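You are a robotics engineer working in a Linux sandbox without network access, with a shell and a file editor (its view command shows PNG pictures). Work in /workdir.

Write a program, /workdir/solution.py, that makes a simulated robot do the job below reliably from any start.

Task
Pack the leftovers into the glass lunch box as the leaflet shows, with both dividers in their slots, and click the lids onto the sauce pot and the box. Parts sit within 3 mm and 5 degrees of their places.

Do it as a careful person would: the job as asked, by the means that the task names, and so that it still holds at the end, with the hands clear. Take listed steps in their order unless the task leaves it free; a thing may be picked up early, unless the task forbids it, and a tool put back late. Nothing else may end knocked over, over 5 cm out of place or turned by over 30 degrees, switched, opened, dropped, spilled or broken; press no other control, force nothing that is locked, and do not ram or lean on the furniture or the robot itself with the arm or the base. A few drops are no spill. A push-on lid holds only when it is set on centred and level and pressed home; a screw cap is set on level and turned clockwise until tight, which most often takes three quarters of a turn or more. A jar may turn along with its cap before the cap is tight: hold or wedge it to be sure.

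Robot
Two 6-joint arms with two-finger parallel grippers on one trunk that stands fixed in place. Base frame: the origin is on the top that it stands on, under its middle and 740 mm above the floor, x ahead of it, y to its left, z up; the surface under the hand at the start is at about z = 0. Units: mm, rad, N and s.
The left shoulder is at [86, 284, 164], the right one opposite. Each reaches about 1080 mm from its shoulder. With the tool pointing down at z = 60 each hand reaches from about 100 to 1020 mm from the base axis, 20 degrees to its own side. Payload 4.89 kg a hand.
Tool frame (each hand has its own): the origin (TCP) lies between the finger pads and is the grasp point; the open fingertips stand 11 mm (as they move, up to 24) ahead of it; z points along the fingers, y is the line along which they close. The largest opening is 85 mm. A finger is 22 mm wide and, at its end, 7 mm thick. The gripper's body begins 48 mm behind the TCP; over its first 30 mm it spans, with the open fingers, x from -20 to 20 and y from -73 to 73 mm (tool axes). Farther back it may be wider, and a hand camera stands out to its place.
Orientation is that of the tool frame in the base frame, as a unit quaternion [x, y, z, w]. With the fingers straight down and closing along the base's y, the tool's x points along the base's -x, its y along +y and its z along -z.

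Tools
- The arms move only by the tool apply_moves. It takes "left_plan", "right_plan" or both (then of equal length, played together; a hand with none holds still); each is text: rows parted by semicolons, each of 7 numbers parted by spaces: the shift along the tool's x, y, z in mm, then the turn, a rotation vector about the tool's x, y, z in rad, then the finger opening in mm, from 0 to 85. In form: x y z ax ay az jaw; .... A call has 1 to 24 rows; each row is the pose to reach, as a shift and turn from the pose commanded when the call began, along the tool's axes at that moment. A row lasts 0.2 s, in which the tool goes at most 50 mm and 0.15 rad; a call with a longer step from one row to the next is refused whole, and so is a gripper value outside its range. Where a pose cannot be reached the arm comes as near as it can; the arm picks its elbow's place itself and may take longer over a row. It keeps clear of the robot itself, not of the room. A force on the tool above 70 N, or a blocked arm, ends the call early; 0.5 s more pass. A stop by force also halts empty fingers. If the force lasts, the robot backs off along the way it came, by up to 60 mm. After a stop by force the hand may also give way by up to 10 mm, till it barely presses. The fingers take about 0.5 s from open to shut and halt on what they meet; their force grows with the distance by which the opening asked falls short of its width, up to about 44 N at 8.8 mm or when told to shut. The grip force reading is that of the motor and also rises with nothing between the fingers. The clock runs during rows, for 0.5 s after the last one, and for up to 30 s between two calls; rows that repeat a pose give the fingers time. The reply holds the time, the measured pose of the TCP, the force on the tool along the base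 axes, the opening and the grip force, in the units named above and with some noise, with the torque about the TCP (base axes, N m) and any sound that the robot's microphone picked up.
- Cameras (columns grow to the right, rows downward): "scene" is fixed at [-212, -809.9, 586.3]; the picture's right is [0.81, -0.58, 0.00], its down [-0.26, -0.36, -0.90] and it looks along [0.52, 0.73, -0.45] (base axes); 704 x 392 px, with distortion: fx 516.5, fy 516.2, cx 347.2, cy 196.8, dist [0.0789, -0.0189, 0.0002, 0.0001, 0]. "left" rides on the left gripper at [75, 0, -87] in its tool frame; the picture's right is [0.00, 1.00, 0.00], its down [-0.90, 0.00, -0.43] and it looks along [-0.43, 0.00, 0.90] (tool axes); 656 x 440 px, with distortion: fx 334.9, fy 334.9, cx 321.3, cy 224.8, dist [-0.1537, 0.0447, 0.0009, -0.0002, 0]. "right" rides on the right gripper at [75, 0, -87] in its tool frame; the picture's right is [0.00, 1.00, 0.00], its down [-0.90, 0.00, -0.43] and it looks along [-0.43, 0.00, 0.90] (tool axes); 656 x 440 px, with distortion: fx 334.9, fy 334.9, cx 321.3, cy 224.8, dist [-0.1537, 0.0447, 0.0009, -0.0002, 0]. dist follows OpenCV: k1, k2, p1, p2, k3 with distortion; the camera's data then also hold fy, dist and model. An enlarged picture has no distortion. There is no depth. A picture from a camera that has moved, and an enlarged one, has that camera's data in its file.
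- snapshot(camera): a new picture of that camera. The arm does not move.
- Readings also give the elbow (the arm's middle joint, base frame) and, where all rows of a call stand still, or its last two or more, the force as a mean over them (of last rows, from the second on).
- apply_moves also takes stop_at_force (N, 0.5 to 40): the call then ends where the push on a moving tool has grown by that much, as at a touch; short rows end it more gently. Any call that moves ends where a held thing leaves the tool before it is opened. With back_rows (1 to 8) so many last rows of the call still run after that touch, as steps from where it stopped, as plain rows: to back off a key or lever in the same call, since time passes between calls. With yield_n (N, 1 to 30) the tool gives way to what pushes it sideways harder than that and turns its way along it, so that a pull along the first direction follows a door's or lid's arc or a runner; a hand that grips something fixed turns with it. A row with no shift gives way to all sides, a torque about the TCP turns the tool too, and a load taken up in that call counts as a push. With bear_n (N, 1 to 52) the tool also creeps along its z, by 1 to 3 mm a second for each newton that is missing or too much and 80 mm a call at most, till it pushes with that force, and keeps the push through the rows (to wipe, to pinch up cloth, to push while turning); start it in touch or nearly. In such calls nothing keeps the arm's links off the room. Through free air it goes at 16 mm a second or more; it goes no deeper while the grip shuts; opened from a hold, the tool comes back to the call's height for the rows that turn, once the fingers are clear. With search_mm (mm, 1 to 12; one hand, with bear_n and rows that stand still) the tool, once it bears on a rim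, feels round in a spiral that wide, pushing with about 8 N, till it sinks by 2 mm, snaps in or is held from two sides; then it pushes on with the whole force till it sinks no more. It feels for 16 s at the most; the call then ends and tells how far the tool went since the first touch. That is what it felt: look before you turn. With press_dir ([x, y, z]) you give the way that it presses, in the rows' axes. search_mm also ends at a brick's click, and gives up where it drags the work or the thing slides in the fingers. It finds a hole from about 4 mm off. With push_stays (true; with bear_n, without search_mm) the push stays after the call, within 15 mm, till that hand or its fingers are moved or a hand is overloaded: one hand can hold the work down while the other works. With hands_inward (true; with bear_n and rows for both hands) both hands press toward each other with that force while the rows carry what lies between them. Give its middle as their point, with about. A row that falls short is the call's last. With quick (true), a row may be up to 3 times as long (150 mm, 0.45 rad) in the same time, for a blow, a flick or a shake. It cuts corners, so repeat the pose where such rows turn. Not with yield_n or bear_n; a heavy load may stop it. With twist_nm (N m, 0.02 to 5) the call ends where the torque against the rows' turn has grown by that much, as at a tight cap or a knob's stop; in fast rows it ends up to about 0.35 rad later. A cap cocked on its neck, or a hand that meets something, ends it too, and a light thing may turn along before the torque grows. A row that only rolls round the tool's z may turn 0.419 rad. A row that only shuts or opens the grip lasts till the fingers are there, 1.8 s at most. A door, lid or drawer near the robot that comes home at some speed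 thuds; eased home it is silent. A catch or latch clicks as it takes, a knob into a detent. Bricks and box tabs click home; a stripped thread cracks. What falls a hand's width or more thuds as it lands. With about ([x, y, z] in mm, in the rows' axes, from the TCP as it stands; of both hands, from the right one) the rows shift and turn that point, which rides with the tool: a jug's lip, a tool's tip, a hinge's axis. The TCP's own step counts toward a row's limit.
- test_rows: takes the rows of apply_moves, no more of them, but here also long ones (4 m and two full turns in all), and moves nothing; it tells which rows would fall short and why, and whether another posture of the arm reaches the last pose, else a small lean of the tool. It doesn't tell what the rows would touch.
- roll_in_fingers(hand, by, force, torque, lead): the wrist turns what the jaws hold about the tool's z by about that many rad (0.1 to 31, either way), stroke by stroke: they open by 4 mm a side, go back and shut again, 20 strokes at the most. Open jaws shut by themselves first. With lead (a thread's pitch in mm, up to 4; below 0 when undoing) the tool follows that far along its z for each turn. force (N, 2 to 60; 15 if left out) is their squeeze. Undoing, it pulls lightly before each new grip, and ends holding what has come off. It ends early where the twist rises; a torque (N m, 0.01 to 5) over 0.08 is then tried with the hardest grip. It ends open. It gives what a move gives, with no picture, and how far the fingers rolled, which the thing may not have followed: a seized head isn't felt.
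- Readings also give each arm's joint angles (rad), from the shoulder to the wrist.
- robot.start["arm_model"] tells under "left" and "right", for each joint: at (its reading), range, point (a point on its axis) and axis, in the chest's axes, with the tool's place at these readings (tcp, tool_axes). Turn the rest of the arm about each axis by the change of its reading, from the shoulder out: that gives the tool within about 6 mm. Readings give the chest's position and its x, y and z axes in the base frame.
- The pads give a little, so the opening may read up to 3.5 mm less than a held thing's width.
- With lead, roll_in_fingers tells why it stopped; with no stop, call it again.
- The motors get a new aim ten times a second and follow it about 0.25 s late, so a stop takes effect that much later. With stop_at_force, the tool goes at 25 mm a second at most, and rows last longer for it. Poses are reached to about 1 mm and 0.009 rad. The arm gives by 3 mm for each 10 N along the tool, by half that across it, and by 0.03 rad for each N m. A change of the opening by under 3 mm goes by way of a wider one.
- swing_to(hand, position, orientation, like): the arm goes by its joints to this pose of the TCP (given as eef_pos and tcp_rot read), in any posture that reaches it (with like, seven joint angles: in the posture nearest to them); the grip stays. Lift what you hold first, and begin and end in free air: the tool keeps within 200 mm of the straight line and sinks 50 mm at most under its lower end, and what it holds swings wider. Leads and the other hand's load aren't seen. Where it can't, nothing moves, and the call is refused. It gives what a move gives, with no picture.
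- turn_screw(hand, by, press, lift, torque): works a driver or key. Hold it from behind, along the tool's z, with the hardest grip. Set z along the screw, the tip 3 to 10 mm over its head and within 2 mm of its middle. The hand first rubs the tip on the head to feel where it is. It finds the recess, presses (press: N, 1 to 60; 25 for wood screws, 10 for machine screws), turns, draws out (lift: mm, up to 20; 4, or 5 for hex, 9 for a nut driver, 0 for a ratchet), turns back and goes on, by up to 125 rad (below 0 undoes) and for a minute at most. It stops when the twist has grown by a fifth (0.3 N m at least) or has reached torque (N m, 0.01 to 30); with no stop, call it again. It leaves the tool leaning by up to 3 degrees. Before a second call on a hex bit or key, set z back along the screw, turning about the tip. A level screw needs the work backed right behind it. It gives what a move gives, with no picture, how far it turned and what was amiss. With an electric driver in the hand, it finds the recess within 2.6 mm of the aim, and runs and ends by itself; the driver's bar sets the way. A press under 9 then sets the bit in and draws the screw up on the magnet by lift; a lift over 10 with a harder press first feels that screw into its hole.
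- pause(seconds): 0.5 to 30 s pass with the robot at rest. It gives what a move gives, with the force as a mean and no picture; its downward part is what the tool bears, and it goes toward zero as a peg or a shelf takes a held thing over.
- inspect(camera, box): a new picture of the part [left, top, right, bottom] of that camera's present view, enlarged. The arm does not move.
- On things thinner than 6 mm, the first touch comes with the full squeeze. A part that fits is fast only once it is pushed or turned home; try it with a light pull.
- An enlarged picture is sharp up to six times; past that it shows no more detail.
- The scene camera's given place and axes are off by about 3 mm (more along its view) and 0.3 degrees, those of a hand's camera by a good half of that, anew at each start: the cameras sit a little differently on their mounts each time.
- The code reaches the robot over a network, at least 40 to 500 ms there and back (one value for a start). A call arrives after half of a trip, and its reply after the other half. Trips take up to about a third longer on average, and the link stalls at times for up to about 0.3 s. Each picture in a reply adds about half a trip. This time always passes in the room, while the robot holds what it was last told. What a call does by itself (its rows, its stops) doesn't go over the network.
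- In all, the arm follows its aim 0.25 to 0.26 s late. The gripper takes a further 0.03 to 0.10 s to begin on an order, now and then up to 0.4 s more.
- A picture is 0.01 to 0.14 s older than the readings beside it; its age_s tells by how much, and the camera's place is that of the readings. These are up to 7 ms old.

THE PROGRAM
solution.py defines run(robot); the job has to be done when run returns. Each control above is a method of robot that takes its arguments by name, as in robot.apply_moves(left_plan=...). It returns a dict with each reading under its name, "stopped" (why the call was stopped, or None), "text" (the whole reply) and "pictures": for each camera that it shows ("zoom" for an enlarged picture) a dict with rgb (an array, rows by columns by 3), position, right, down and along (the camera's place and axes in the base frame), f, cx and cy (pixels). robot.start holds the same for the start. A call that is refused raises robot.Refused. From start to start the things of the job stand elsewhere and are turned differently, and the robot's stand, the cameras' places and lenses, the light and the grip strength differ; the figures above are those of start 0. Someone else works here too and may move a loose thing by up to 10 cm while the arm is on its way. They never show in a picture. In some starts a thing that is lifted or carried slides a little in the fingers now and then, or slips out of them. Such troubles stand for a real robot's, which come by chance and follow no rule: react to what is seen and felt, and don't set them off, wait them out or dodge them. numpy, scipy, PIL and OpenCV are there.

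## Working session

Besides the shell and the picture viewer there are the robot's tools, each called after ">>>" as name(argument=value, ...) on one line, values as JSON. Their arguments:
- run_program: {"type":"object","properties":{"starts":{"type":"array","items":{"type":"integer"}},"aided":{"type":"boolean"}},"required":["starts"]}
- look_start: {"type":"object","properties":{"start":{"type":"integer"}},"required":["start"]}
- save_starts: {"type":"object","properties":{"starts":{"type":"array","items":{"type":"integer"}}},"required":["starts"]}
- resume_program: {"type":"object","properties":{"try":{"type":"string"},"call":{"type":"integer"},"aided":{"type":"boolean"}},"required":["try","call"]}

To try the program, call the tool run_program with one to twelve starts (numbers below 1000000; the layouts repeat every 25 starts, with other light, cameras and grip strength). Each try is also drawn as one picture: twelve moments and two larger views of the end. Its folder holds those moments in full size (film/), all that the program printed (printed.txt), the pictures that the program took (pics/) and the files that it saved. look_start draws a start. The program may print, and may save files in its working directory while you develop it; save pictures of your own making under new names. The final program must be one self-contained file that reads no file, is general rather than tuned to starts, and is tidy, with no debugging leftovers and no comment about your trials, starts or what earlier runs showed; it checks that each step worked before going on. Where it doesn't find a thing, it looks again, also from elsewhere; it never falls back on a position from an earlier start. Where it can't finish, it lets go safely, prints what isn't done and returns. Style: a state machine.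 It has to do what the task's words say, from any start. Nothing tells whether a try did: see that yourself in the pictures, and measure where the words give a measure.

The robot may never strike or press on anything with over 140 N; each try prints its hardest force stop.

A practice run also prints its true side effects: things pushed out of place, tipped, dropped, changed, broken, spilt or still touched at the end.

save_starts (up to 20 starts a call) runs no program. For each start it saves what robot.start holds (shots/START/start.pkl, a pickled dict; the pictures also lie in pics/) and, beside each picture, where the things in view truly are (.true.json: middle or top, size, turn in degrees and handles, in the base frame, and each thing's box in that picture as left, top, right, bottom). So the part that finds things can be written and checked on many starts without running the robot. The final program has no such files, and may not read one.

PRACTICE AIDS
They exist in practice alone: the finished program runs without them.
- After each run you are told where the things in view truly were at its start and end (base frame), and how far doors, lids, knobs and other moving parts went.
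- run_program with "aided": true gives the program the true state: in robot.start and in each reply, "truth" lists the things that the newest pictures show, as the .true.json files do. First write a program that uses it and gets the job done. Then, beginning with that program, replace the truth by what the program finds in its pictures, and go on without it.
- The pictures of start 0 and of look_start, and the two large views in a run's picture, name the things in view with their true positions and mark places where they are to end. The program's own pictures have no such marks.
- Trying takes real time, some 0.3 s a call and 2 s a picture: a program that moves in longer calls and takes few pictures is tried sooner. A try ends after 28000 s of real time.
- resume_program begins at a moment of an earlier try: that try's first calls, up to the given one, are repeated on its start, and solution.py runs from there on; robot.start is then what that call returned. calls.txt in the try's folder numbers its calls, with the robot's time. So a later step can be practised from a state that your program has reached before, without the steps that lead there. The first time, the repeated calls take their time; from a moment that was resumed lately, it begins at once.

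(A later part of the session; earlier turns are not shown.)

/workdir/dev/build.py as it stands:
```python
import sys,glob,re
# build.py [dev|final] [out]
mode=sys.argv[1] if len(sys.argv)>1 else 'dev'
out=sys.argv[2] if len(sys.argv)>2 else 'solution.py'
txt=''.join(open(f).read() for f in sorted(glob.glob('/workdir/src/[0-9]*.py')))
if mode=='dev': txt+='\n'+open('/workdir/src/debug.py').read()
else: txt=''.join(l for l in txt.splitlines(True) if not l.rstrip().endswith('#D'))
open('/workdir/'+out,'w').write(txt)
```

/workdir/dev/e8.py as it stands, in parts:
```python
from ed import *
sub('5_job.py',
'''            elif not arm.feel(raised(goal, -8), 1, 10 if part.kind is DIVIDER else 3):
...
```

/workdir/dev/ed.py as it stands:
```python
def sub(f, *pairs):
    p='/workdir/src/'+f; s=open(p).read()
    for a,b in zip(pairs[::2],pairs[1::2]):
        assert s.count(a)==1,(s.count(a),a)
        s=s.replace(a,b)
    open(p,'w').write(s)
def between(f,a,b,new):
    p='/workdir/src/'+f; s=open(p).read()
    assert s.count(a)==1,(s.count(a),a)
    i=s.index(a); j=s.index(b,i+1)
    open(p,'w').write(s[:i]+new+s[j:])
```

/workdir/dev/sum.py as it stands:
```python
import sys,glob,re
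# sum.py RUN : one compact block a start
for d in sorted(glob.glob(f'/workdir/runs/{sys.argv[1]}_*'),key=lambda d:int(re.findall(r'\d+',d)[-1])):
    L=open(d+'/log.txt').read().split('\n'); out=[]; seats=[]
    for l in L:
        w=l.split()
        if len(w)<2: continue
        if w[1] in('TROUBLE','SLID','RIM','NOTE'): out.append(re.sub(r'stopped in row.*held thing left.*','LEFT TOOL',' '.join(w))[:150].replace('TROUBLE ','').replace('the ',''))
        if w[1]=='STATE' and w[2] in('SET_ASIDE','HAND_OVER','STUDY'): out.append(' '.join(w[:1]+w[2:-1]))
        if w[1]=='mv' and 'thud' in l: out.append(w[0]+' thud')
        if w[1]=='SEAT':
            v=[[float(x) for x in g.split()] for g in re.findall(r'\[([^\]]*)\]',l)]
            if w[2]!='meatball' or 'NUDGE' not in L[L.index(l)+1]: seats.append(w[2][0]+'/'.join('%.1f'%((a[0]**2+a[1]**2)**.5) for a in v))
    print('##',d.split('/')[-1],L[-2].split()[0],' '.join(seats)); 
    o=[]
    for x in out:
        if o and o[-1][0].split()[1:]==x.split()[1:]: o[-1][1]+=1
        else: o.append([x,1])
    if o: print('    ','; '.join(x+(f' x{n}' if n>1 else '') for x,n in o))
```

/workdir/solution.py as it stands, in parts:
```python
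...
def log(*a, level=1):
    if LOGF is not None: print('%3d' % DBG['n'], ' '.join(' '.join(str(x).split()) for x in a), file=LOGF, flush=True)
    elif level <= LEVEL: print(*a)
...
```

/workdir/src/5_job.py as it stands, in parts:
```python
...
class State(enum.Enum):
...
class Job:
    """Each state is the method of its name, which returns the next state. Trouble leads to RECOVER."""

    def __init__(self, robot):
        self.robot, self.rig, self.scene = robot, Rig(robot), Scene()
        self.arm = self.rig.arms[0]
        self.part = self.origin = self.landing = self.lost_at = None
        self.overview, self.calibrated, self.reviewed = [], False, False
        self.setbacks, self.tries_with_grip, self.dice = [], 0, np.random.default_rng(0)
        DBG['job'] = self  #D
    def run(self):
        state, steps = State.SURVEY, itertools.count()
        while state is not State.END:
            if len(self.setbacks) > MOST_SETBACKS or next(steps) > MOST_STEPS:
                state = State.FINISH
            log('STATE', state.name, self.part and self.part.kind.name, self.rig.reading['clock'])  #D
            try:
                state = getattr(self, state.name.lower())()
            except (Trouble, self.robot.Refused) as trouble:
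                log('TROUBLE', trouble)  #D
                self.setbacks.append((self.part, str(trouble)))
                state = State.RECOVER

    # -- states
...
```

>>> run_program(starts=[112,137,132,133,134,135,136,138,139,150,151,152], aided=true)

```text
start 112: the program ran to its end; ended at 627 s after 389 calls; force stops 0; side effects: none; picture: runs/032_start112/film.png
truly, at the start (base frame, mm): glass lunch box middle [198.0, -113.0, 30.0], turned -63.0 degrees; divider middle [386.0, 141.0, 31.0], turned -89.0 degrees; divider middle [387.0, 93.0, 31.0], turned -89.0 degrees; meatball middle [497.0, 222.0, 16.0], turned 167.0 degrees; meatball middle [556.0, 304.0, 16.0], turned 142.0 degrees; meatball middle [317.0, 262.0, 16.0], turned 179.0 degrees; cornbread middle [220.0, 223.0, 17.0], turned 71.0 degrees; sauce pot middle [439.0, -243.0, 18.0], turned -31.0 degrees; sauce pot lid middle [230.0, 108.0, 6.0], turned 84.0 degrees; lunch box lid middle [423.0, -402.0, 21.0], turned 9.0 degrees; leaflet middle [632.0, 5.0, 133.0], turned -90.0 degrees; supper plate middle [360.0, 392.0, 10.0], turned -90.0 degrees; drying block middle [386.0, 117.0, 12.0], turned -89.0 degrees
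truly, at the end (base frame, mm): glass lunch box middle [197.0, -113.0, 30.0], turned -63.0 degrees; divider middle [212.0, -141.0, 31.0], turned -63.0 degrees; divider middle [183.0, -86.0, 31.0], turned -63.0 degrees; meatball middle [260.0, -151.0, 22.0], turned 45.0 degrees; meatball middle [227.0, -168.0, 22.0], turned 75.0 degrees; cornbread middle [197.0, -114.0, 23.0], turned 118.0 degrees; sauce pot middle [168.0, -59.0, 24.0], turned 8.0 degrees; sauce pot lid middle [168.0, -59.0, 41.0], turned 122.0 degrees; lunch box lid middle [197.0, -113.0, 70.0], turned 117.0 degrees; drying block middle [386.0, 118.0, 12.0], turned -89.0 degrees; supper plate middle [360.0, 392.0, 10.0], turned -90.0 degrees; leaflet middle [632.0, 5.0, 133.0], turned -90.0 degrees; small plate middle [335.0, -745.0, 12.0], turned -90.0 degrees
setbacks 1

start 137: the program ran to its end; ended at 658 s after 419 calls; force stops 0; side effects: none; picture: runs/032_start137/film.png
truly, at the start (base frame, mm): glass lunch box middle [198.0, -113.0, 30.0], turned -63.0 degrees; divider middle [386.0, 141.0, 31.0], turned -89.0 degrees; divider middle [387.0, 93.0, 31.0], turned -89.0 degrees; meatball middle [497.0, 222.0, 16.0], turned 167.0 degrees; meatball middle [556.0, 304.0, 16.0], turned 142.0 degrees; meatball middle [317.0, 262.0, 16.0], turned 179.0 degrees; cornbread middle [220.0, 223.0, 17.0], turned 71.0 degrees; sauce pot middle [439.0, -243.0, 18.0], turned -31.0 degrees; sauce pot lid middle [230.0, 108.0, 6.0], turned 84.0 degrees; lunch box lid middle [423.0, -402.0, 21.0], turned 9.0 degrees; leaflet middle [632.0, 5.0, 133.0], turned -90.0 degrees; supper plate middle [360.0, 392.0, 10.0], turned -90.0 degrees; drying block middle [386.0, 117.0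, 12.0], turned -89.0 degrees
truly, at the end (base frame, mm): glass lunch box middle [200.0, -113.0, 30.0], turned -64.0 degrees; divider middle [213.0, -142.0, 31.0], turned -64.0 degrees; divider middle [185.0, -86.0, 31.0], turned -64.0 degrees; meatball middle [192.0, -186.0, 22.0], turned 155.0 degrees; meatball middle [261.0, -152.0, 22.0], turned 38.0 degrees; meatball middle [228.0, -169.0, 22.0], turned 142.0 degrees; cornbread middle [200.0, -113.0, 23.0], turned 116.0 degrees; sauce pot middle [172.0, -57.0, 24.0], turned 83.0 degrees; sauce pot lid middle [172.0, -57.0, 41.0], turned 115.0 degrees; lunch box lid middle [200.0, -113.0, 70.0], turned 116.0 degrees; supper plate middle [360.0, 392.0, 10.0], turned -90.0 degrees; drying block middle [386.0, 118.0, 12.0], turned -89.0 degrees; leaflet middle [632.0, 5.0, 133.0], turned -90.0 degrees
setbacks 2

start 132: the program ran to its end; ended at 841 s after 438 calls; force stops 0; side effects: none; picture: runs/032_start132/film.png
truly, at the start (base frame, mm): glass lunch box middle [205.0, 15.0, 30.0], turned -177.0 degrees; divider middle [218.0, 188.0, 31.0], turned -88.0 degrees; divider middle [220.0, 140.0, 31.0], turned -88.0 degrees; meatball middle [386.0, 22.0, 16.0], turned -44.0 degrees; meatball middle [471.0, 241.0, 16.0], turned -100.0 degrees; meatball middle [363.0, 403.0, 21.0], turned -144.0 degrees; cornbread middle [173.0, 313.0, 17.0], turned -166.0 degrees; sauce pot middle [220.0, -133.0, 18.0], turned 29.0 degrees; sauce pot lid middle [367.0, -206.0, 6.0], turned -64.0 degrees; lunch box lid middle [345.0, -400.0, 21.0], turned 159.0 degrees; leaflet middle [627.0, -2.0, 133.0], turned -92.0 degrees; supper plate middle [418.0, 376.0, 10.0], turned -87.0 degrees
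truly, at the end (base frame, mm): glass lunch box middle [207.0, 15.0, 30.0], turned -177.0 degrees; divider middle [176.0, 14.0, 31.0], turned -177.0 degrees; divider middle [238.0, 18.0, 31.0], turned -176.0 degrees; meatball middle [267.0, 58.0, 22.0], turned 4.0 degrees; meatball middle [272.0, -18.0, 22.0], turned 146.0 degrees; meatball middle [270.0, 19.0, 22.0], turned 126.0 degrees; cornbread middle [207.0, 16.0, 23.0], turned -176.0 degrees; sauce pot middle [144.0, 12.0, 24.0], turned 109.0 degrees; lunch box lid middle [207.0, 15.0, 70.0], turned -177.0 degrees; supper plate middle [418.0, 376.0, 10.0], turned -87.0 degrees; drying block middle [219.0, 165.0, 12.0], turned -88.0 degrees
setbacks 1

start 133: the program ran to its end; ended at 681 s after 428 calls; force stops 0; side effects: none; picture: runs/032_start133/film.png
truly, at the start (base frame, mm): glass lunch box middle [267.0, -10.0, 30.0], turned 179.0 degrees; divider middle [291.0, 253.0, 31.0], turned -74.0 degrees; divider middle [304.0, 207.0, 31.0], turned -74.0 degrees; meatball middle [355.0, 102.0, 16.0], turned -164.0 degrees; meatball middle [293.0, 445.0, 16.0], turned 97.0 degrees; meatball middle [195.0, 233.0, 16.0], turned -14.0 degrees; cornbread middle [510.0, 427.0, 22.0], turned -126.0 degrees; sauce pot middle [456.0, -249.0, 18.0], turned 5.0 degrees; sauce pot lid middle [442.0, 170.0, 6.0], turned -134.0 degrees; lunch box lid middle [245.0, -330.0, 21.0], turned -32.0 degrees; leaflet middle [623.0, 33.0, 133.0], turned -92.0 degrees; drying block middle [298.0, 230.0, 12.0], turned -74.0 degrees; supper plate middle [496.0, 400.0, 10.0], turned -73.0 degrees
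truly, at the end (base frame, mm): glass lunch box middle [267.0, -11.0, 30.0], turned 179.0 degrees; divider middle [236.0, -9.0, 31.0], turned 180.0 degrees; divider middle [298.0, -10.0, 31.0], turned -1.0 degrees; meatball middle [330.0, -12.0, 22.0], turned 170.0 degrees; meatball middle [330.0, -50.0, 22.0], turned -40.0 degrees; cornbread middle [267.0, -11.0, 23.0], turned 180.0 degrees; sauce pot middle [206.0, -10.0, 24.0], turned 103.0 degrees; sauce pot lid middle [206.0, -10.0, 41.0], turned 131.0 degrees; lunch box lid middle [267.0, -11.0, 70.0], turned -1.0 degrees; supper plate middle [496.0, 400.0, 10.0], turned -73.0 degrees; drying block middle [297.0, 231.0, 12.0], turned -74.0 degrees
setbacks 2

start 134: the program ran to its end; ended at 605 s after 391 calls; force stops 0; side effects: none; picture: runs/032_start134/film.png
truly, at the start (base frame, mm): glass lunch box middle [402.0, -85.0, 30.0], turned -12.0 degrees; divider middle [415.0, 168.0, 31.0], turned -109.0 degrees; divider middle [400.0, 122.0, 31.0], turned -109.0 degrees; meatball middle [374.0, 493.0, 16.0], turned -63.0 degrees; meatball middle [463.0, 247.0, 16.0], turned 12.0 degrees; meatball middle [561.0, 426.0, 16.0], turned -34.0 degrees; cornbread middle [103.0, 226.0, 17.0], turned -102.0 degrees; sauce pot middle [212.0, 29.0, 18.0], turned -164.0 degrees; sauce pot lid middle [485.0, -399.0, 6.0], turned -26.0 degrees; lunch box lid middle [281.0, -335.0, 21.0], turned -101.0 degrees; leaflet middle [633.0, -32.0, 133.0], turned -91.0 degrees; drying block middle [407.0, 145.0, 12.0], turned -109.0 degrees; supper plate middle [360.0, 342.0, 10.0], turned -90.0 degrees
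truly, at the end (base frame, mm): glass lunch box middle [404.0, -86.0, 30.0], turned -13.0 degrees; divider middle [435.0, -93.0, 31.0], turned 167.0 degrees; divider middle [373.0, -79.0, 31.0], turned 167.0 degrees; meatball middle [335.0, -110.0, 22.0], turned 54.0 degrees; meatball middle [345.0, -72.0, 22.0], turned -36.0 degrees; meatball middle [352.0, -34.0, 22.0], turned 25.0 degrees; cornbread middle [404.0, -86.0, 23.0], turned 167.0 degrees; sauce pot middle [466.0, -101.0, 24.0], turned 152.0 degrees; lunch box lid middle [404.0, -86.0, 70.0], turned -13.0 degrees; supper plate middle [360.0, 342.0, 10.0], turned -90.0 degrees; drying block middle [408.0, 146.0, 12.0], turned -109.0 degrees
setbacks 1

start 135: the program ran to its end; ended at 668 s after 350 calls; force stops 0; side effects: none; picture: runs/032_start135/film.png
truly, at the start (base frame, mm): glass lunch box middle [205.0, -11.0, 30.0], turned -55.0 degrees; divider middle [228.0, 197.0, 31.0], turned -76.0 degrees; divider middle [240.0, 151.0, 31.0], turned -76.0 degrees; meatball middle [275.0, 293.0, 16.0], turned 0.0 degrees; meatball middle [469.0, 316.0, 16.0], turned -79.0 degrees; meatball middle [427.0, 150.0, 16.0], turned -16.0 degrees; cornbread middle [393.0, -21.0, 17.0], turned 26.0 degrees; sauce pot middle [133.0, -169.0, 18.0], turned 4.0 degrees; sauce pot lid middle [441.0, -151.0, 6.0], turned -179.0 degrees; lunch box lid middle [390.0, -298.0, 21.0], turned -163.0 degrees; leaflet middle [632.0, -9.0, 133.0], turned -89.0 degrees; supper plate middle [360.0, 392.0, 10.0], turned -90.0 degrees
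truly, at the end (base frame, mm): glass lunch box middle [204.0, -12.0, 30.0], turned -55.0 degrees; divider middle [221.0, -37.0, 31.0], turned -55.0 degrees; divider middle [187.0, 15.0, 31.0], turned -56.0 degrees; meatball middle [169.0, 40.0, 22.0], turned -171.0 degrees; meatball middle [201.0, 62.0, 22.0], turned 16.0 degrees; cornbread middle [205.0, -12.0, 23.0], turned 125.0 degrees; sauce pot middle [240.0, -62.0, 24.0], turned 51.0 degrees; sauce pot lid middle [240.0, -62.0, 41.0], turned -112.0 degrees; lunch box lid middle [204.0, -12.0, 70.0], turned -56.0 degrees; supper plate middle [360.0, 392.0, 10.0], turned -90.0 degrees; drying block middle [234.0, 173.0, 12.0], turned -76.0 degrees
setbacks 1

start 136: the program ran to its end; ended at 578 s after 345 calls; force stops 0; side effects: none; picture: runs/032_start136/film.png
truly, at the start (base frame, mm): glass lunch box middle [377.0, -1.0, 30.0], turned 91.0 degrees; divider middle [219.0, 291.0, 31.0], turned -76.0 degrees; meatball middle [251.0, 604.0, 16.0], turned 71.0 degrees; meatball middle [292.0, 135.0, 16.0], turned -115.0 degrees; meatball middle [394.0, 545.0, 16.0], turned 24.0 degrees; cornbread middle [543.0, 340.0, 17.0], turned -133.0 degrees; sauce pot middle [143.0, 22.0, 18.0], turned 5.0 degrees; sauce pot lid middle [240.0, -37.0, 6.0], turned 81.0 degrees; lunch box lid middle [324.0, -300.0, 21.0], turned 160.0 degrees; leaflet middle [567.0, 61.0, 133.0], turned -88.0 degrees; supper plate middle [310.0, 442.0, 10.0], turned -90.0 degrees
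truly, at the end (base frame, mm): glass lunch box middle [378.0, 1.0, 30.0], turned 91.0 degrees; divider middle [379.0, -31.0, 31.0], turned -89.0 degrees; divider middle [377.0, 32.0, 31.0], turned -89.0 degrees; meatball middle [338.0, 63.0, 22.0], turned -114.0 degrees; meatball middle [416.0, 64.0, 22.0], turned -147.0 degrees; meatball middle [377.0, 64.0, 22.0], turned -39.0 degrees; cornbread middle [379.0, 1.0, 23.0], turned -89.0 degrees; sauce pot middle [380.0, -62.0, 24.0], turned -45.0 degrees; sauce pot lid middle [380.0, -62.0, 41.0], turned 60.0 degrees; lunch box lid middle [378.0, 1.0, 70.0], turned -89.0 degrees; supper plate middle [310.0, 442.0, 10.0], turned -90.0 degrees; drying block middle [224.0, 270.0, 12.0], turned -76.0 degrees; leaflet middle [567.0, 61.0, 133.0], turned -88.0 degrees
setbacks 0

start 138: the program ran to its end; ended at 559 s after 353 calls; force stops 0; side effects: none; picture: runs/032_start138/film.png
truly, at the start (base frame, mm): glass lunch box middle [290.0, 3.0, 30.0], turned -162.0 degrees; divider middle [356.0, 185.0, 31.0], turned -76.0 degrees; divider middle [368.0, 138.0, 31.0], turned -76.0 degrees; meatball middle [149.0, 179.0, 16.0], turned -93.0 degrees; meatball middle [138.0, 88.0, 16.0], turned -94.0 degrees; meatball middle [467.0, 112.0, 16.0], turned 104.0 degrees; cornbread middle [554.0, 308.0, 17.0], turned -1.0 degrees; sauce pot middle [478.0, -103.0, 18.0], turned -87.0 degrees; sauce pot lid middle [421.0, -191.0, 6.0], turned 87.0 degrees; lunch box lid middle [444.0, -337.0, 21.0], turned 176.0 degrees; leaflet middle [624.0, -15.0, 133.0], turned -90.0 degrees; supper plate middle [360.0, 342.0, 10.0], turned -90.0 degrees; drying block middle [362.0, 161.0, 12.0],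 turned -76.0 degrees
truly, at the end (base frame, mm): glass lunch box middle [290.0, 5.0, 30.0], turned -162.0 degrees; divider middle [261.0, -5.0, 31.0], turned 18.0 degrees; divider middle [321.0, 14.0, 31.0], turned -162.0 degrees; meatball middle [338.0, 60.0, 22.0], turned 84.0 degrees; meatball middle [362.0, -13.0, 22.0], turned -22.0 degrees; meatball middle [350.0, 24.0, 22.0], turned 141.0 degrees; cornbread middle [292.0, 5.0, 23.0], turned 18.0 degrees; sauce pot middle [231.0, -14.0, 24.0], turned -63.0 degrees; sauce pot lid middle [231.0, -14.0, 41.0], turned -149.0 degrees; lunch box lid middle [290.0, 5.0, 70.0], turned -162.0 degrees; supper plate middle [360.0, 342.0, 10.0], turned -90.0 degrees; drying block middle [362.0, 162.0, 12.0], turned -76.0 degrees
setbacks 0

start 139: the program ran to its end; ended at 642 s after 356 calls; force stops 0; side effects: none; picture: runs/032_start139/film.png
truly, at the start (base frame, mm): glass lunch box middle [351.0, 88.0, 30.0], turned -88.0 degrees; divider middle [290.0, 287.0, 31.0], turned -92.0 degrees; divider middle [289.0, 239.0, 31.0], turned -92.0 degrees; meatball middle [440.0, 298.0, 16.0], turned -48.0 degrees; meatball middle [450.0, 550.0, 16.0], turned 157.0 degrees; meatball middle [518.0, 397.0, 16.0], turned 36.0 degrees; cornbread middle [462.0, 214.0, 17.0], turned 15.0 degrees; sauce pot middle [188.0, 126.0, 18.0], turned 177.0 degrees; sauce pot lid middle [474.0, 69.0, 6.0], turned 104.0 degrees; lunch box lid middle [170.0, -152.0, 21.0], turned 60.0 degrees; supper plate middle [360.0, 442.0, 10.0], turned -90.0 degrees; leaflet middle [626.0, 83.0, 133.0], turned -92.0 degrees; drying block middle [289.0, 263.0, 12.0], turned -92.0 degrees
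truly, at the end (base frame, mm): glass lunch box middle [349.0, 88.0, 30.0], turned -88.0 degrees; divider middle [350.0, 56.0, 31.0], turned -88.0 degrees; divider middle [348.0, 119.0, 31.0], turned -88.0 degrees; meatball middle [347.0, 149.0, 22.0], turned -55.0 degrees; meatball middle [308.0, 148.0, 22.0], turned 27.0 degrees; meatball middle [385.0, 150.0, 22.0], turned -34.0 degrees; cornbread middle [349.0, 88.0, 23.0], turned -88.0 degrees; sauce pot middle [353.0, 24.0, 24.0], turned 156.0 degrees; sauce pot lid middle [353.0, 24.0, 41.0], turned 17.0 degrees; lunch box lid middle [349.0, 88.0, 70.0], turned 92.0 degrees; supper plate middle [360.0, 442.0, 10.0], turned -90.0 degrees; drying block middle [290.0, 263.0, 12.0], turned -92.0 degrees
setbacks 1

start 150: the program ran to its end; ended at 653 s after 389 calls; force stops 0; side effects: none; picture: runs/032_start150/film.png
truly, at the start (base frame, mm): glass lunch box middle [368.0, -19.0, 30.0], turned 43.0 degrees; divider middle [281.0, 190.0, 31.0], turned -71.0 degrees; divider middle [297.0, 145.0, 31.0], turned -71.0 degrees; meatball middle [125.0, 235.0, 16.0], turned -66.0 degrees; meatball middle [460.0, 130.0, 16.0], turned -84.0 degrees; meatball middle [497.0, 366.0, 21.0], turned 16.0 degrees; cornbread middle [233.0, 447.0, 17.0], turned -37.0 degrees; sauce pot lid middle [436.0, -231.0, 6.0], turned 102.0 degrees; lunch box lid middle [444.0, -378.0, 21.0], turned 161.0 degrees; supper plate middle [421.0, 370.0, 10.0], turned -82.0 degrees; leaflet middle [614.0, 9.0, 133.0], turned -93.0 degrees; drying block middle [289.0, 167.0, 12.0], turned -71.0 degrees
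truly, at the end (base frame, mm): glass lunch box middle [367.0, -18.0, 30.0], turned 42.0 degrees; divider middle [345.0, -39.0, 31.0], turned -138.0 degrees; divider middle [390.0, 3.0, 31.0], turned 42.0 degrees; meatball middle [440.0, -4.0, 22.0], turned -15.0 degrees; meatball middle [412.0, 24.0, 22.0], turned -19.0 degrees; meatball middle [387.0, 53.0, 22.0], turned -112.0 degrees; cornbread middle [367.0, -17.0, 23.0], turned -137.0 degrees; sauce pot middle [321.0, -59.0, 24.0], turned 92.0 degrees; sauce pot lid middle [321.0, -59.0, 41.0], turned 136.0 degrees; lunch box lid middle [367.0, -18.0, 70.0], turned -138.0 degrees; supper plate middle [421.0, 370.0, 10.0], turned -82.0 degrees; drying block middle [288.0, 170.0, 12.0], turned -71.0 degrees
setbacks 0

start 151: the program ran to its end; ended at 801 s after 494 calls; force stops 0; side effects: none; picture: runs/032_start151/film.png
truly, at the start (base frame, mm): glass lunch box middle [384.0, 38.0, 30.0], turned 13.0 degrees; divider middle [233.0, 230.0, 31.0], turned -89.0 degrees; divider middle [234.0, 182.0, 31.0], turned -89.0 degrees; meatball middle [509.0, 404.0, 21.0], turned -94.0 degrees; meatball middle [499.0, 537.0, 16.0], turned -8.0 degrees; meatball middle [441.0, 453.0, 21.0], turned -13.0 degrees; cornbread middle [166.0, 61.0, 17.0], turned 170.0 degrees; sauce pot middle [216.0, -104.0, 18.0], turned 115.0 degrees; sauce pot lid middle [329.0, -101.0, 6.0], turned -177.0 degrees; lunch box lid middle [265.0, -301.0, 21.0], turned -49.0 degrees; leaflet middle [620.0, -10.0, 133.0], turned -90.0 degrees; supper plate middle [445.0, 385.0, 10.0], turned -93.0 degrees; drying block middle [234.0, 206.0, 12.0], turned -89.0 degrees
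truly, at the end (base frame, mm): glass lunch box middle [383.0, 39.0, 30.0], turned 13.0 degrees; divider middle [353.0, 32.0, 31.0], turned 13.0 degrees; divider middle [414.0, 47.0, 31.0], turned -167.0 degrees; meatball middle [314.0, 62.0, 22.0], turned -92.0 degrees; meatball middle [331.0, -13.0, 22.0], turned 84.0 degrees; meatball middle [324.0, 25.0, 22.0], turned -44.0 degrees; cornbread middle [383.0, 39.0, 23.0], turned -167.0 degrees; sauce pot middle [445.0, 54.0, 24.0], turned 28.0 degrees; sauce pot lid middle [445.0, 54.0, 41.0], turned 151.0 degrees; lunch box lid middle [383.0, 39.0, 70.0], turned 13.0 degrees; supper plate middle [445.0, 385.0, 10.0], turned -93.0 degrees; drying block middle [234.0, 208.0, 12.0], turned -88.0 degrees
setbacks 4

start 152: the program ran to its end; ended at 861 s after 473 calls; force stops 0; side effects: none; picture: runs/032_start152/film.png
truly, at the start (base frame, mm): glass lunch box middle [363.0, -159.0, 30.0], turned -88.0 degrees; divider middle [287.0, 113.0, 31.0], turned -118.0 degrees; divider middle [265.0, 71.0, 31.0], turned -118.0 degrees; meatball middle [434.0, 183.0, 16.0], turned 118.0 degrees; meatball middle [293.0, 373.0, 21.0], turned 169.0 degrees; cornbread middle [505.0, 297.0, 17.0], turned -19.0 degrees; sauce pot middle [205.0, -91.0, 18.0], turned -43.0 degrees; sauce pot lid middle [423.0, 63.0, 6.0], turned 124.0 degrees; lunch box lid middle [255.0, -437.0, 21.0], turned 43.0 degrees; leaflet middle [618.0, -5.0, 133.0], turned -89.0 degrees; supper plate middle [360.0, 342.0, 10.0], turned -90.0 degrees
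truly, at the end (base frame, mm): glass lunch box middle [363.0, -157.0, 30.0], turned -88.0 degrees; divider middle [361.0, -126.0, 31.0], turned -87.0 degrees; divider middle [366.0, -188.0, 31.0], turned -88.0 degrees; meatball middle [360.0, -95.0, 22.0], turned 103.0 degrees; meatball middle [399.0, -94.0, 22.0], turned 98.0 degrees; meatball middle [321.0, -96.0, 22.0], turned 68.0 degrees; cornbread middle [364.0, -158.0, 23.0], turned -87.0 degrees; sauce pot middle [365.0, -220.0, 24.0], turned -59.0 degrees; lunch box lid middle [363.0, -157.0, 70.0], turned 92.0 degrees; supper plate middle [360.0, 342.0, 10.0], turned -90.0 degrees; drying block middle [276.0, 91.0, 12.0], turned -118.0 degrees; leaflet middle [618.0, -5.0, 133.0], turned -89.0 degrees
setbacks 1
```

```bash
cd /workdir; python3 dev/sum.py 032 | cut -c1-330
```

```text
## 032_start112 389 d0.9/0.6 d0.5/0.6 m0.2/0.4 m0.9/1.6 m1.2/1.8 c1.2/1.0 s0.2/0.9 p1.2/1.8 m0.9/0.9 m1.4/1.1 m0.9/1.8 c1.1/1.0 p0.7/1.8 b0.0/0.0
     229 NOTE off wall [ 2. -0.8]; 343 box lid is not where it was
## 032_start132 438 d0.2/0.4 d0.6/0.6 m0.9/0.5 m0.2/1.3 m1.2/0.7 c3.0/3.2 c0.4/0.0 s0.0/0.7 p1.0/1.5 m0.7/0.7 m0.9/1.0 m1.0/0.7 c0.6/0.0 p1.0/1.5 b0.0/0.0
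     255 SET_ASIDE cornbread; 290 NOTE adjust 85 0.0 [3. 0.4 9. ] 0; 382 LEFT TOOL; 399 STUDY box lid
## 032_start133 428 d1.4/0.5 d0.4/1.5 m0.5/0.6 m0.4/1.3 m1.1/0.5 c0.4/0.0 s0.9/0.5 p1.0/1.2 m0.4/1.3 m0.8/0.6 m1.2/0.5 c0.4/0.0 p0.7/1.2 b0.0/0.0
     230 LEFT TOOL; 247 STUDY cornbread; 368 LEFT TOOL; 385 STUDY box lid; 413 SLID [ 0.474 -0.334 0.797 0.005 0.036 -0.004]
## 032_start134 391 d0.2/0.8 d1.7/0.8 m1.1/1.4 m0.8/0.4 m1.2/1.3 c0.7/1.0 s0.9/0.1 p1.4/1.1 m1.1/0.8 m0.9/1.4 m1.1/1.3 c0.8/1.0 p1.3/1.1 b0.0/0.0
     80 RIM 0; 241 SET_ASIDE cornbread; 254 cornbread is not where it was
## 032_start135 350 d1.9/1.0 d0.6/0.9 m1.3/0.7 m0.7/0.4 m0.2/0.8 c0.2/0.0 s0.1/0.2 p1.6/1.5 m0.7/1.1 m0.4/0.8 m0.2/0.8 c0.7/0.0 p1.4/1.5 b0.0/0.0
     218 cornbread is not where it was
## 032_start136 345 d0.3/0.5 d0.6/1.2 m0.5/0.4 m0.4/0.6 m1.3/1.5 c0.3/0.0 s0.6/0.5 p1.2/0.5 m0.4/0.4 m0.3/0.6 m1.5/1.5 c0.1/0.0 p1.0/0.5 b0.0/0.0
     221 NOTE off wall [-2.4 -0.3]
## 032_start137 419 d0.3/0.6 d2.3/1.1 m1.2/1.7 m0.8/1.1 m1.2/0.6 c0.1/1.0 s1.4/1.6 p2.0/2.9 p0.6/1.4 m1.9/1.1 m0.5/0.8 m0.9/0.6 c0.2/1.0 p0.4/1.4 b0.0/0.0
     51 SLID [-0.293 0.187 4.923 0.002 0.003 -0.001]; 76 LEFT TOOL; 93 STUDY divider; 290 sauce pot is not where it was; 368 NOTE adjust 66 0.0 [62.2 2. 27.1] 0; 406 SLID [-0.947 0.579 4.376 -0.003 -0.008 0.003]
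## 032_start138 353 d0.7/0.8 d1.1/0.6 m0.9/0.5 m0.3/0.4 m0.1/0.5 c1.6/1.0 s0.9/0.6 p1.0/0.6 m0.7/1.1 m0.4/0.8 m0.3/0.5 c1.3/1.0 p1.1/0.6 b0.0/0.0
     88 RIM 0; 93 RIM 1.2; 95 RIM -1.2; 98 RIM 0.4
## 032_start139 356 d0.4/0.9 d0.7/1.5 m0.4/0.3 m0.9/1.8 m1.0/1.5 c0.6/1.0 s0.5/0.5 p1.7/1.8 m0.6/1.8 m1.0/2.3 m0.8/1.7 c0.3/1.0 p1.6/1.8 b0.0/0.0
     225 SLID [-0.344 -0.271 4.946 0.001 0. -0.001]; 280 pot lid is not where it was
## 032_start150 389 d0.8/0.7 d1.0/1.1 m0.4/0.9 m0.4/1.1 m1.3/1.5 c1.3/1.0 s0.6/1.3 p1.2/0.4 m0.6/1.7 m0.3/0.8 m1.2/1.5 c1.6/1.0 p0.9/0.4 b0.0/0.0
     83 RIM 0; 164 SET_ASIDE meatball; 267 SET_ASIDE cornbread
## 032_start151 494 d0.7/0.2 d0.3/1.3 m0.3/0.6 m0.1/0.6 m0.9/1.9 c0.5/0.0 s0.2/0.1 p1.4/1.5 m0.7/1.3 m0.2/0.7 m0.8/1.9 c0.6/0.0 p1.7/1.5 b0.0/0.0
     99 meatball is not where it was; 130 SET_ASIDE meatball; 277 LEFT TOOL; 294 STUDY cornbread; 318 LEFT TOOL; 335 STUDY cornbread; 360 LEFT TOOL; 377 STUDY cornbread
## 032_start152 473 d0.4/0.1 d1.2/0.9 m1.4/0.6 m0.4/1.3 m2.2/1.8 m3.3/2.9 m1.3/0.9 c1.1/1.4 s0.2/0.9 p0.6/0.5 m1.9/1.3 m0.9/0.4 m1.3/0.9 c0.4/1.4 p0.7/0.5 b0.0/0.0
     80 LEFT TOOL; 97 STUDY divider; 156 SET_ASIDE meatball; 299 NOTE adjust 37 8 [-62.7 -0.2 22.8] -137; 321 NOTE off wall [ 2.4 -3. ]; 337 NOTE adjust 37 8 [-62.9 -1.6 22.8] -43
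```

```bash
cd /workdir; for f in runs/032_start151/log.txt runs/032_start133/log.txt; do for n in $(grep -n "TROUBLE stopped" $f | cut -d: -f1 | head -3); do sed -n "$((n-14)),$((n-1))p" $f | grep -E "grasp|track|mv" | grep -vE "g 8[45]\.. 0\.[0-9]$" | cut -c1-165; echo; done; done; grep "fit study" runs/032_start151/log.txt | cut -c1-140 | awk '!s[$1]++'
```

```text
266 fit track cornbread [166.6 61.3 17. ] tilt 0.0 q 1.0 ERR [0.6 0.3 0. ] y0.2 truetilt 0
268 fit track cornbread [166.4 61.2 17. ] tilt 0.0 q 1.0 ERR [0.4 0.2 0. ] y0.1 truetilt 0
273 mv l 459.0 8 [166.7, 60.7, 32.8] F [-1.0, 0.4, 0.4] g 85.2 0.0 stop_at_force=4
274 mv l 460.4 3 [166.6, 60.7, 33.0] F [-1.0, -0.9, -0.7] g 75.8 24.9
275 mv l 462.1 5 [167.5, 61.3, 57.6] F [0.0, 0.1, 0.0] g 75.8 24.9
276 mv l 463.5 4 [165.9, 60.6, 105.9] F [0.3, -0.1, 0.6] g 69.2 0.0
277 mv l 464.2 8 [166.1, 60.5, 105.8] F [-0.5, 0.6, -0.4] g 69.2 0.1 stopped in row 1 (left hand): the held thing left the tool; the commanded pose is now the

307 grasp left cost 22/0 open 85 tilt 0
309 fit track cornbread [169.2 43.4 17. ] tilt 0.0 q 1.0 ERR [0.2 0.4 0. ] y-0.5 truetilt 0
311 fit track cornbread [169.3 43.6 17. ] tilt 0.0 q 1.0 ERR [0.3 0.6 0. ] y-0.5 truetilt 0
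314 mv l 527.6 8 [169.1, 42.8, 33.2] F [0.7, -0.2, -0.4] g 85.0 0.3 stop_at_force=4
316 mv l 530.0 3 [169.4, 44.2, 33.4] F [0.0, -0.1, 1.2] g 76.0 25.4
317 mv l 531.6 5 [169.1, 44.3, 57.6] F [-0.1, -0.5, 0.2] g 76.0 25.5
318 mv l 533.9 4 [168.8, 44.2, 105.7] F [-0.5, 0.2, -0.3] g 69.6 0.0 stopped in row 4 (left hand): the held thing left the tool; the commanded pose is now the

348 grasp left cost 23/0 open 85 tilt 0
350 fit track cornbread [169.1 44. 17. ] tilt 0.0 q 1.0 ERR [ 0.1 -0. 0. ] y-0.3 truetilt 0
352 fit track cornbread [169.2 44. 17. ] tilt 0.0 q 1.0 ERR [ 0.2 -0. 0. ] y-0.3 truetilt 0
357 mv l 599.5 8 [169.4, 43.4, 32.7] F [0.2, -0.5, -0.2] g 85.2 0.1 stop_at_force=4
358 mv l 600.9 3 [169.4, 43.4, 33.0] F [-0.6, 0.2, 0.8] g 76.0 25.6
359 mv l 602.5 5 [169.3, 43.6, 57.7] F [-0.3, 0.8, -0.7] g 76.0 25.0
360 mv l 604.7 4 [169.0, 43.3, 105.3] F [-0.6, -0.4, -0.5] g 69.4 0.1 stopped in row 4 (left hand): the held thing left the tool; the commanded pose is now the

219 fit track cornbread [509.3 426.9 22. ] tilt 0.0 q 1.0 ERR [-0.7 -0.1 0. ] y0.1 truetilt 0
221 fit track cornbread [509.4 426.8 22. ] tilt 0.0 q 1.0 ERR [-0.6 -0.2 0. ] y0.3 truetilt 0
223 mv l 364.5 8 [509.0, 427.4, 36.6] F [1.0, 0.9, -0.2] g 85.0 0.1 stop_at_force=4
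227 mv l 369.2 3 [509.6, 427.1, 39.0] F [0.0, -0.9, 2.2] g 75.9 25.4
228 mv l 370.8 5 [510.5, 427.7, 64.1] F [-1.3, -0.4, -0.3] g 75.9 25.4
229 mv l 372.2 4 [509.1, 426.8, 105.3] F [-0.5, 0.4, -0.4] g 69.4 0.0
230 mv l 373.0 17 [508.7, 426.0, 105.0] F [0.0, 0.7, 0.8] g 69.4 0.0 stopped in row 2 (left hand): the held thing left the tool; the commanded pose is now the

356 mv l 567.9 5 [259.3, -340.6, 84.9] F [-0.4, 0.5, 0.0] g 30.5 0.0
357 fit track box lid [ 244.2 -329.7 20.5] tilt 0.0 q 1.0 ERR [-0.8 0.3 -0.5] y0.2 truetilt 0
358 mv l 569.1 2 [259.1, -338.1, 86.3] F [0.3, -0.8, 0.0] g 30.5 0.0
359 mv l 570.1 2 [259.9, -338.8, 86.6] F [0.8, 0.3, 0.2] g 30.5 0.0
360 mv l 571.0 2 [259.5, -339.7, 86.3] F [0.2, -0.3, -0.4] g 30.5 0.0
361 mv l 572.0 2 [259.5, -339.5, 85.6] F [-0.2, 0.5, 0.5] g 30.5 0.1
362 mv l 574.2 8 [260.1, -338.9, 48.4] F [-0.1, -0.2, 0.7] g 30.5 0.1 stop_at_force=4
363 mv l 575.5 3 [260.2, -338.9, 48.5] F [-0.1, -0.8, 0.1] g 14.0 34.7
364 mv l 576.5 2 [259.3, -338.5, 52.8] F [-0.4, -0.2, -1.0] g 14.0 35.1
365 mv l 577.5 2 [264.3, -333.1, 53.9] F [-0.7, -0.5, -0.3] g 14.0 35.2
366 mv l 579.0 5 [264.1, -333.2, 78.2] F [0.6, -0.4, -1.5] g 14.0 35.3
367 mv l 580.4 4 [264.6, -333.6, 121.2] F [0.5, -0.7, 0.2] g 4.6 0.0
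368 mv l 581.2 12 [264.6, -333.6, 121.3] F [-0.5, -0.4, -0.6] g 4.6 0.2 stopped in row 1 (left hand): the held thing left the tool; the commanded pose is now the

306 fit study cornbread [169.3 43.5 16.7] tilt 0.4 q 1.0 ERR [ 0.3 0.5 -0.3] y-0.4 truetilt 0
347 fit study cornbread [169.2 44.1 16.8] tilt 0.5 q 1.0 ERR [ 0.2 0.1 -0.2] y-0.3 truetilt 0
389 fit study cornbread [167.8 44.3 16.7] tilt 0.7 q 1.0 ERR [ 0.8 0.3 -0.3] y-0.1 truetilt 0
```

```bash
cd /workdir/dev; python3 - <<'E'
from ed import *
sub('5_job.py','''            except (Trouble, self.robot.Refused) as trouble:
                log('TROUBLE', trouble)  #D
                self.setbacks.append((self.part, str(trouble)))
                state = State.RECOVER
''','''            except Exception as trouble:
                log('TROUBLE', trouble)  #D
                if not isinstance(trouble, (Trouble, self.robot.Refused)): raise  #D
                self.setbacks.append((self.part, str(trouble)))
                state = State.END if state is State.FINISH else State.RECOVER
''','''which returns the next state. Trouble leads to RECOVER."""''','''which returns the next state. Whatever goes wrong leads to RECOVER."""''')
E
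cd ..; python3 dev/build.py final; python3 -m py_compile solution.py; awk 'length>120{print FNR": "length}' solution.py; grep -nE "log\(|log_|DBG|#D|Spy|truth|pickle" solution.py | grep -v np.log; cp solution.py old/final_v2.py; grep -n -A14 "    def run(self)" solution.py
```

```text
1445:    def run(self):
1446-        state, steps = State.SURVEY, itertools.count()
1447-        while state is not State.END:
1448-            if len(self.setbacks) > MOST_SETBACKS or next(steps) > MOST_STEPS:
1449-                state = State.FINISH
1450-            try:
1451-                state = getattr(self, state.name.lower())()
1452-            except Exception as trouble:
1453-                self.setbacks.append((self.part, str(trouble)))
1454-                state = State.END if state is State.FINISH else State.RECOVER
1455-
1456-    # -- states
1457-
1458-    def survey(self):
1459-        """Looks over the whole table with both hands, and from further places if something is missing."""
```

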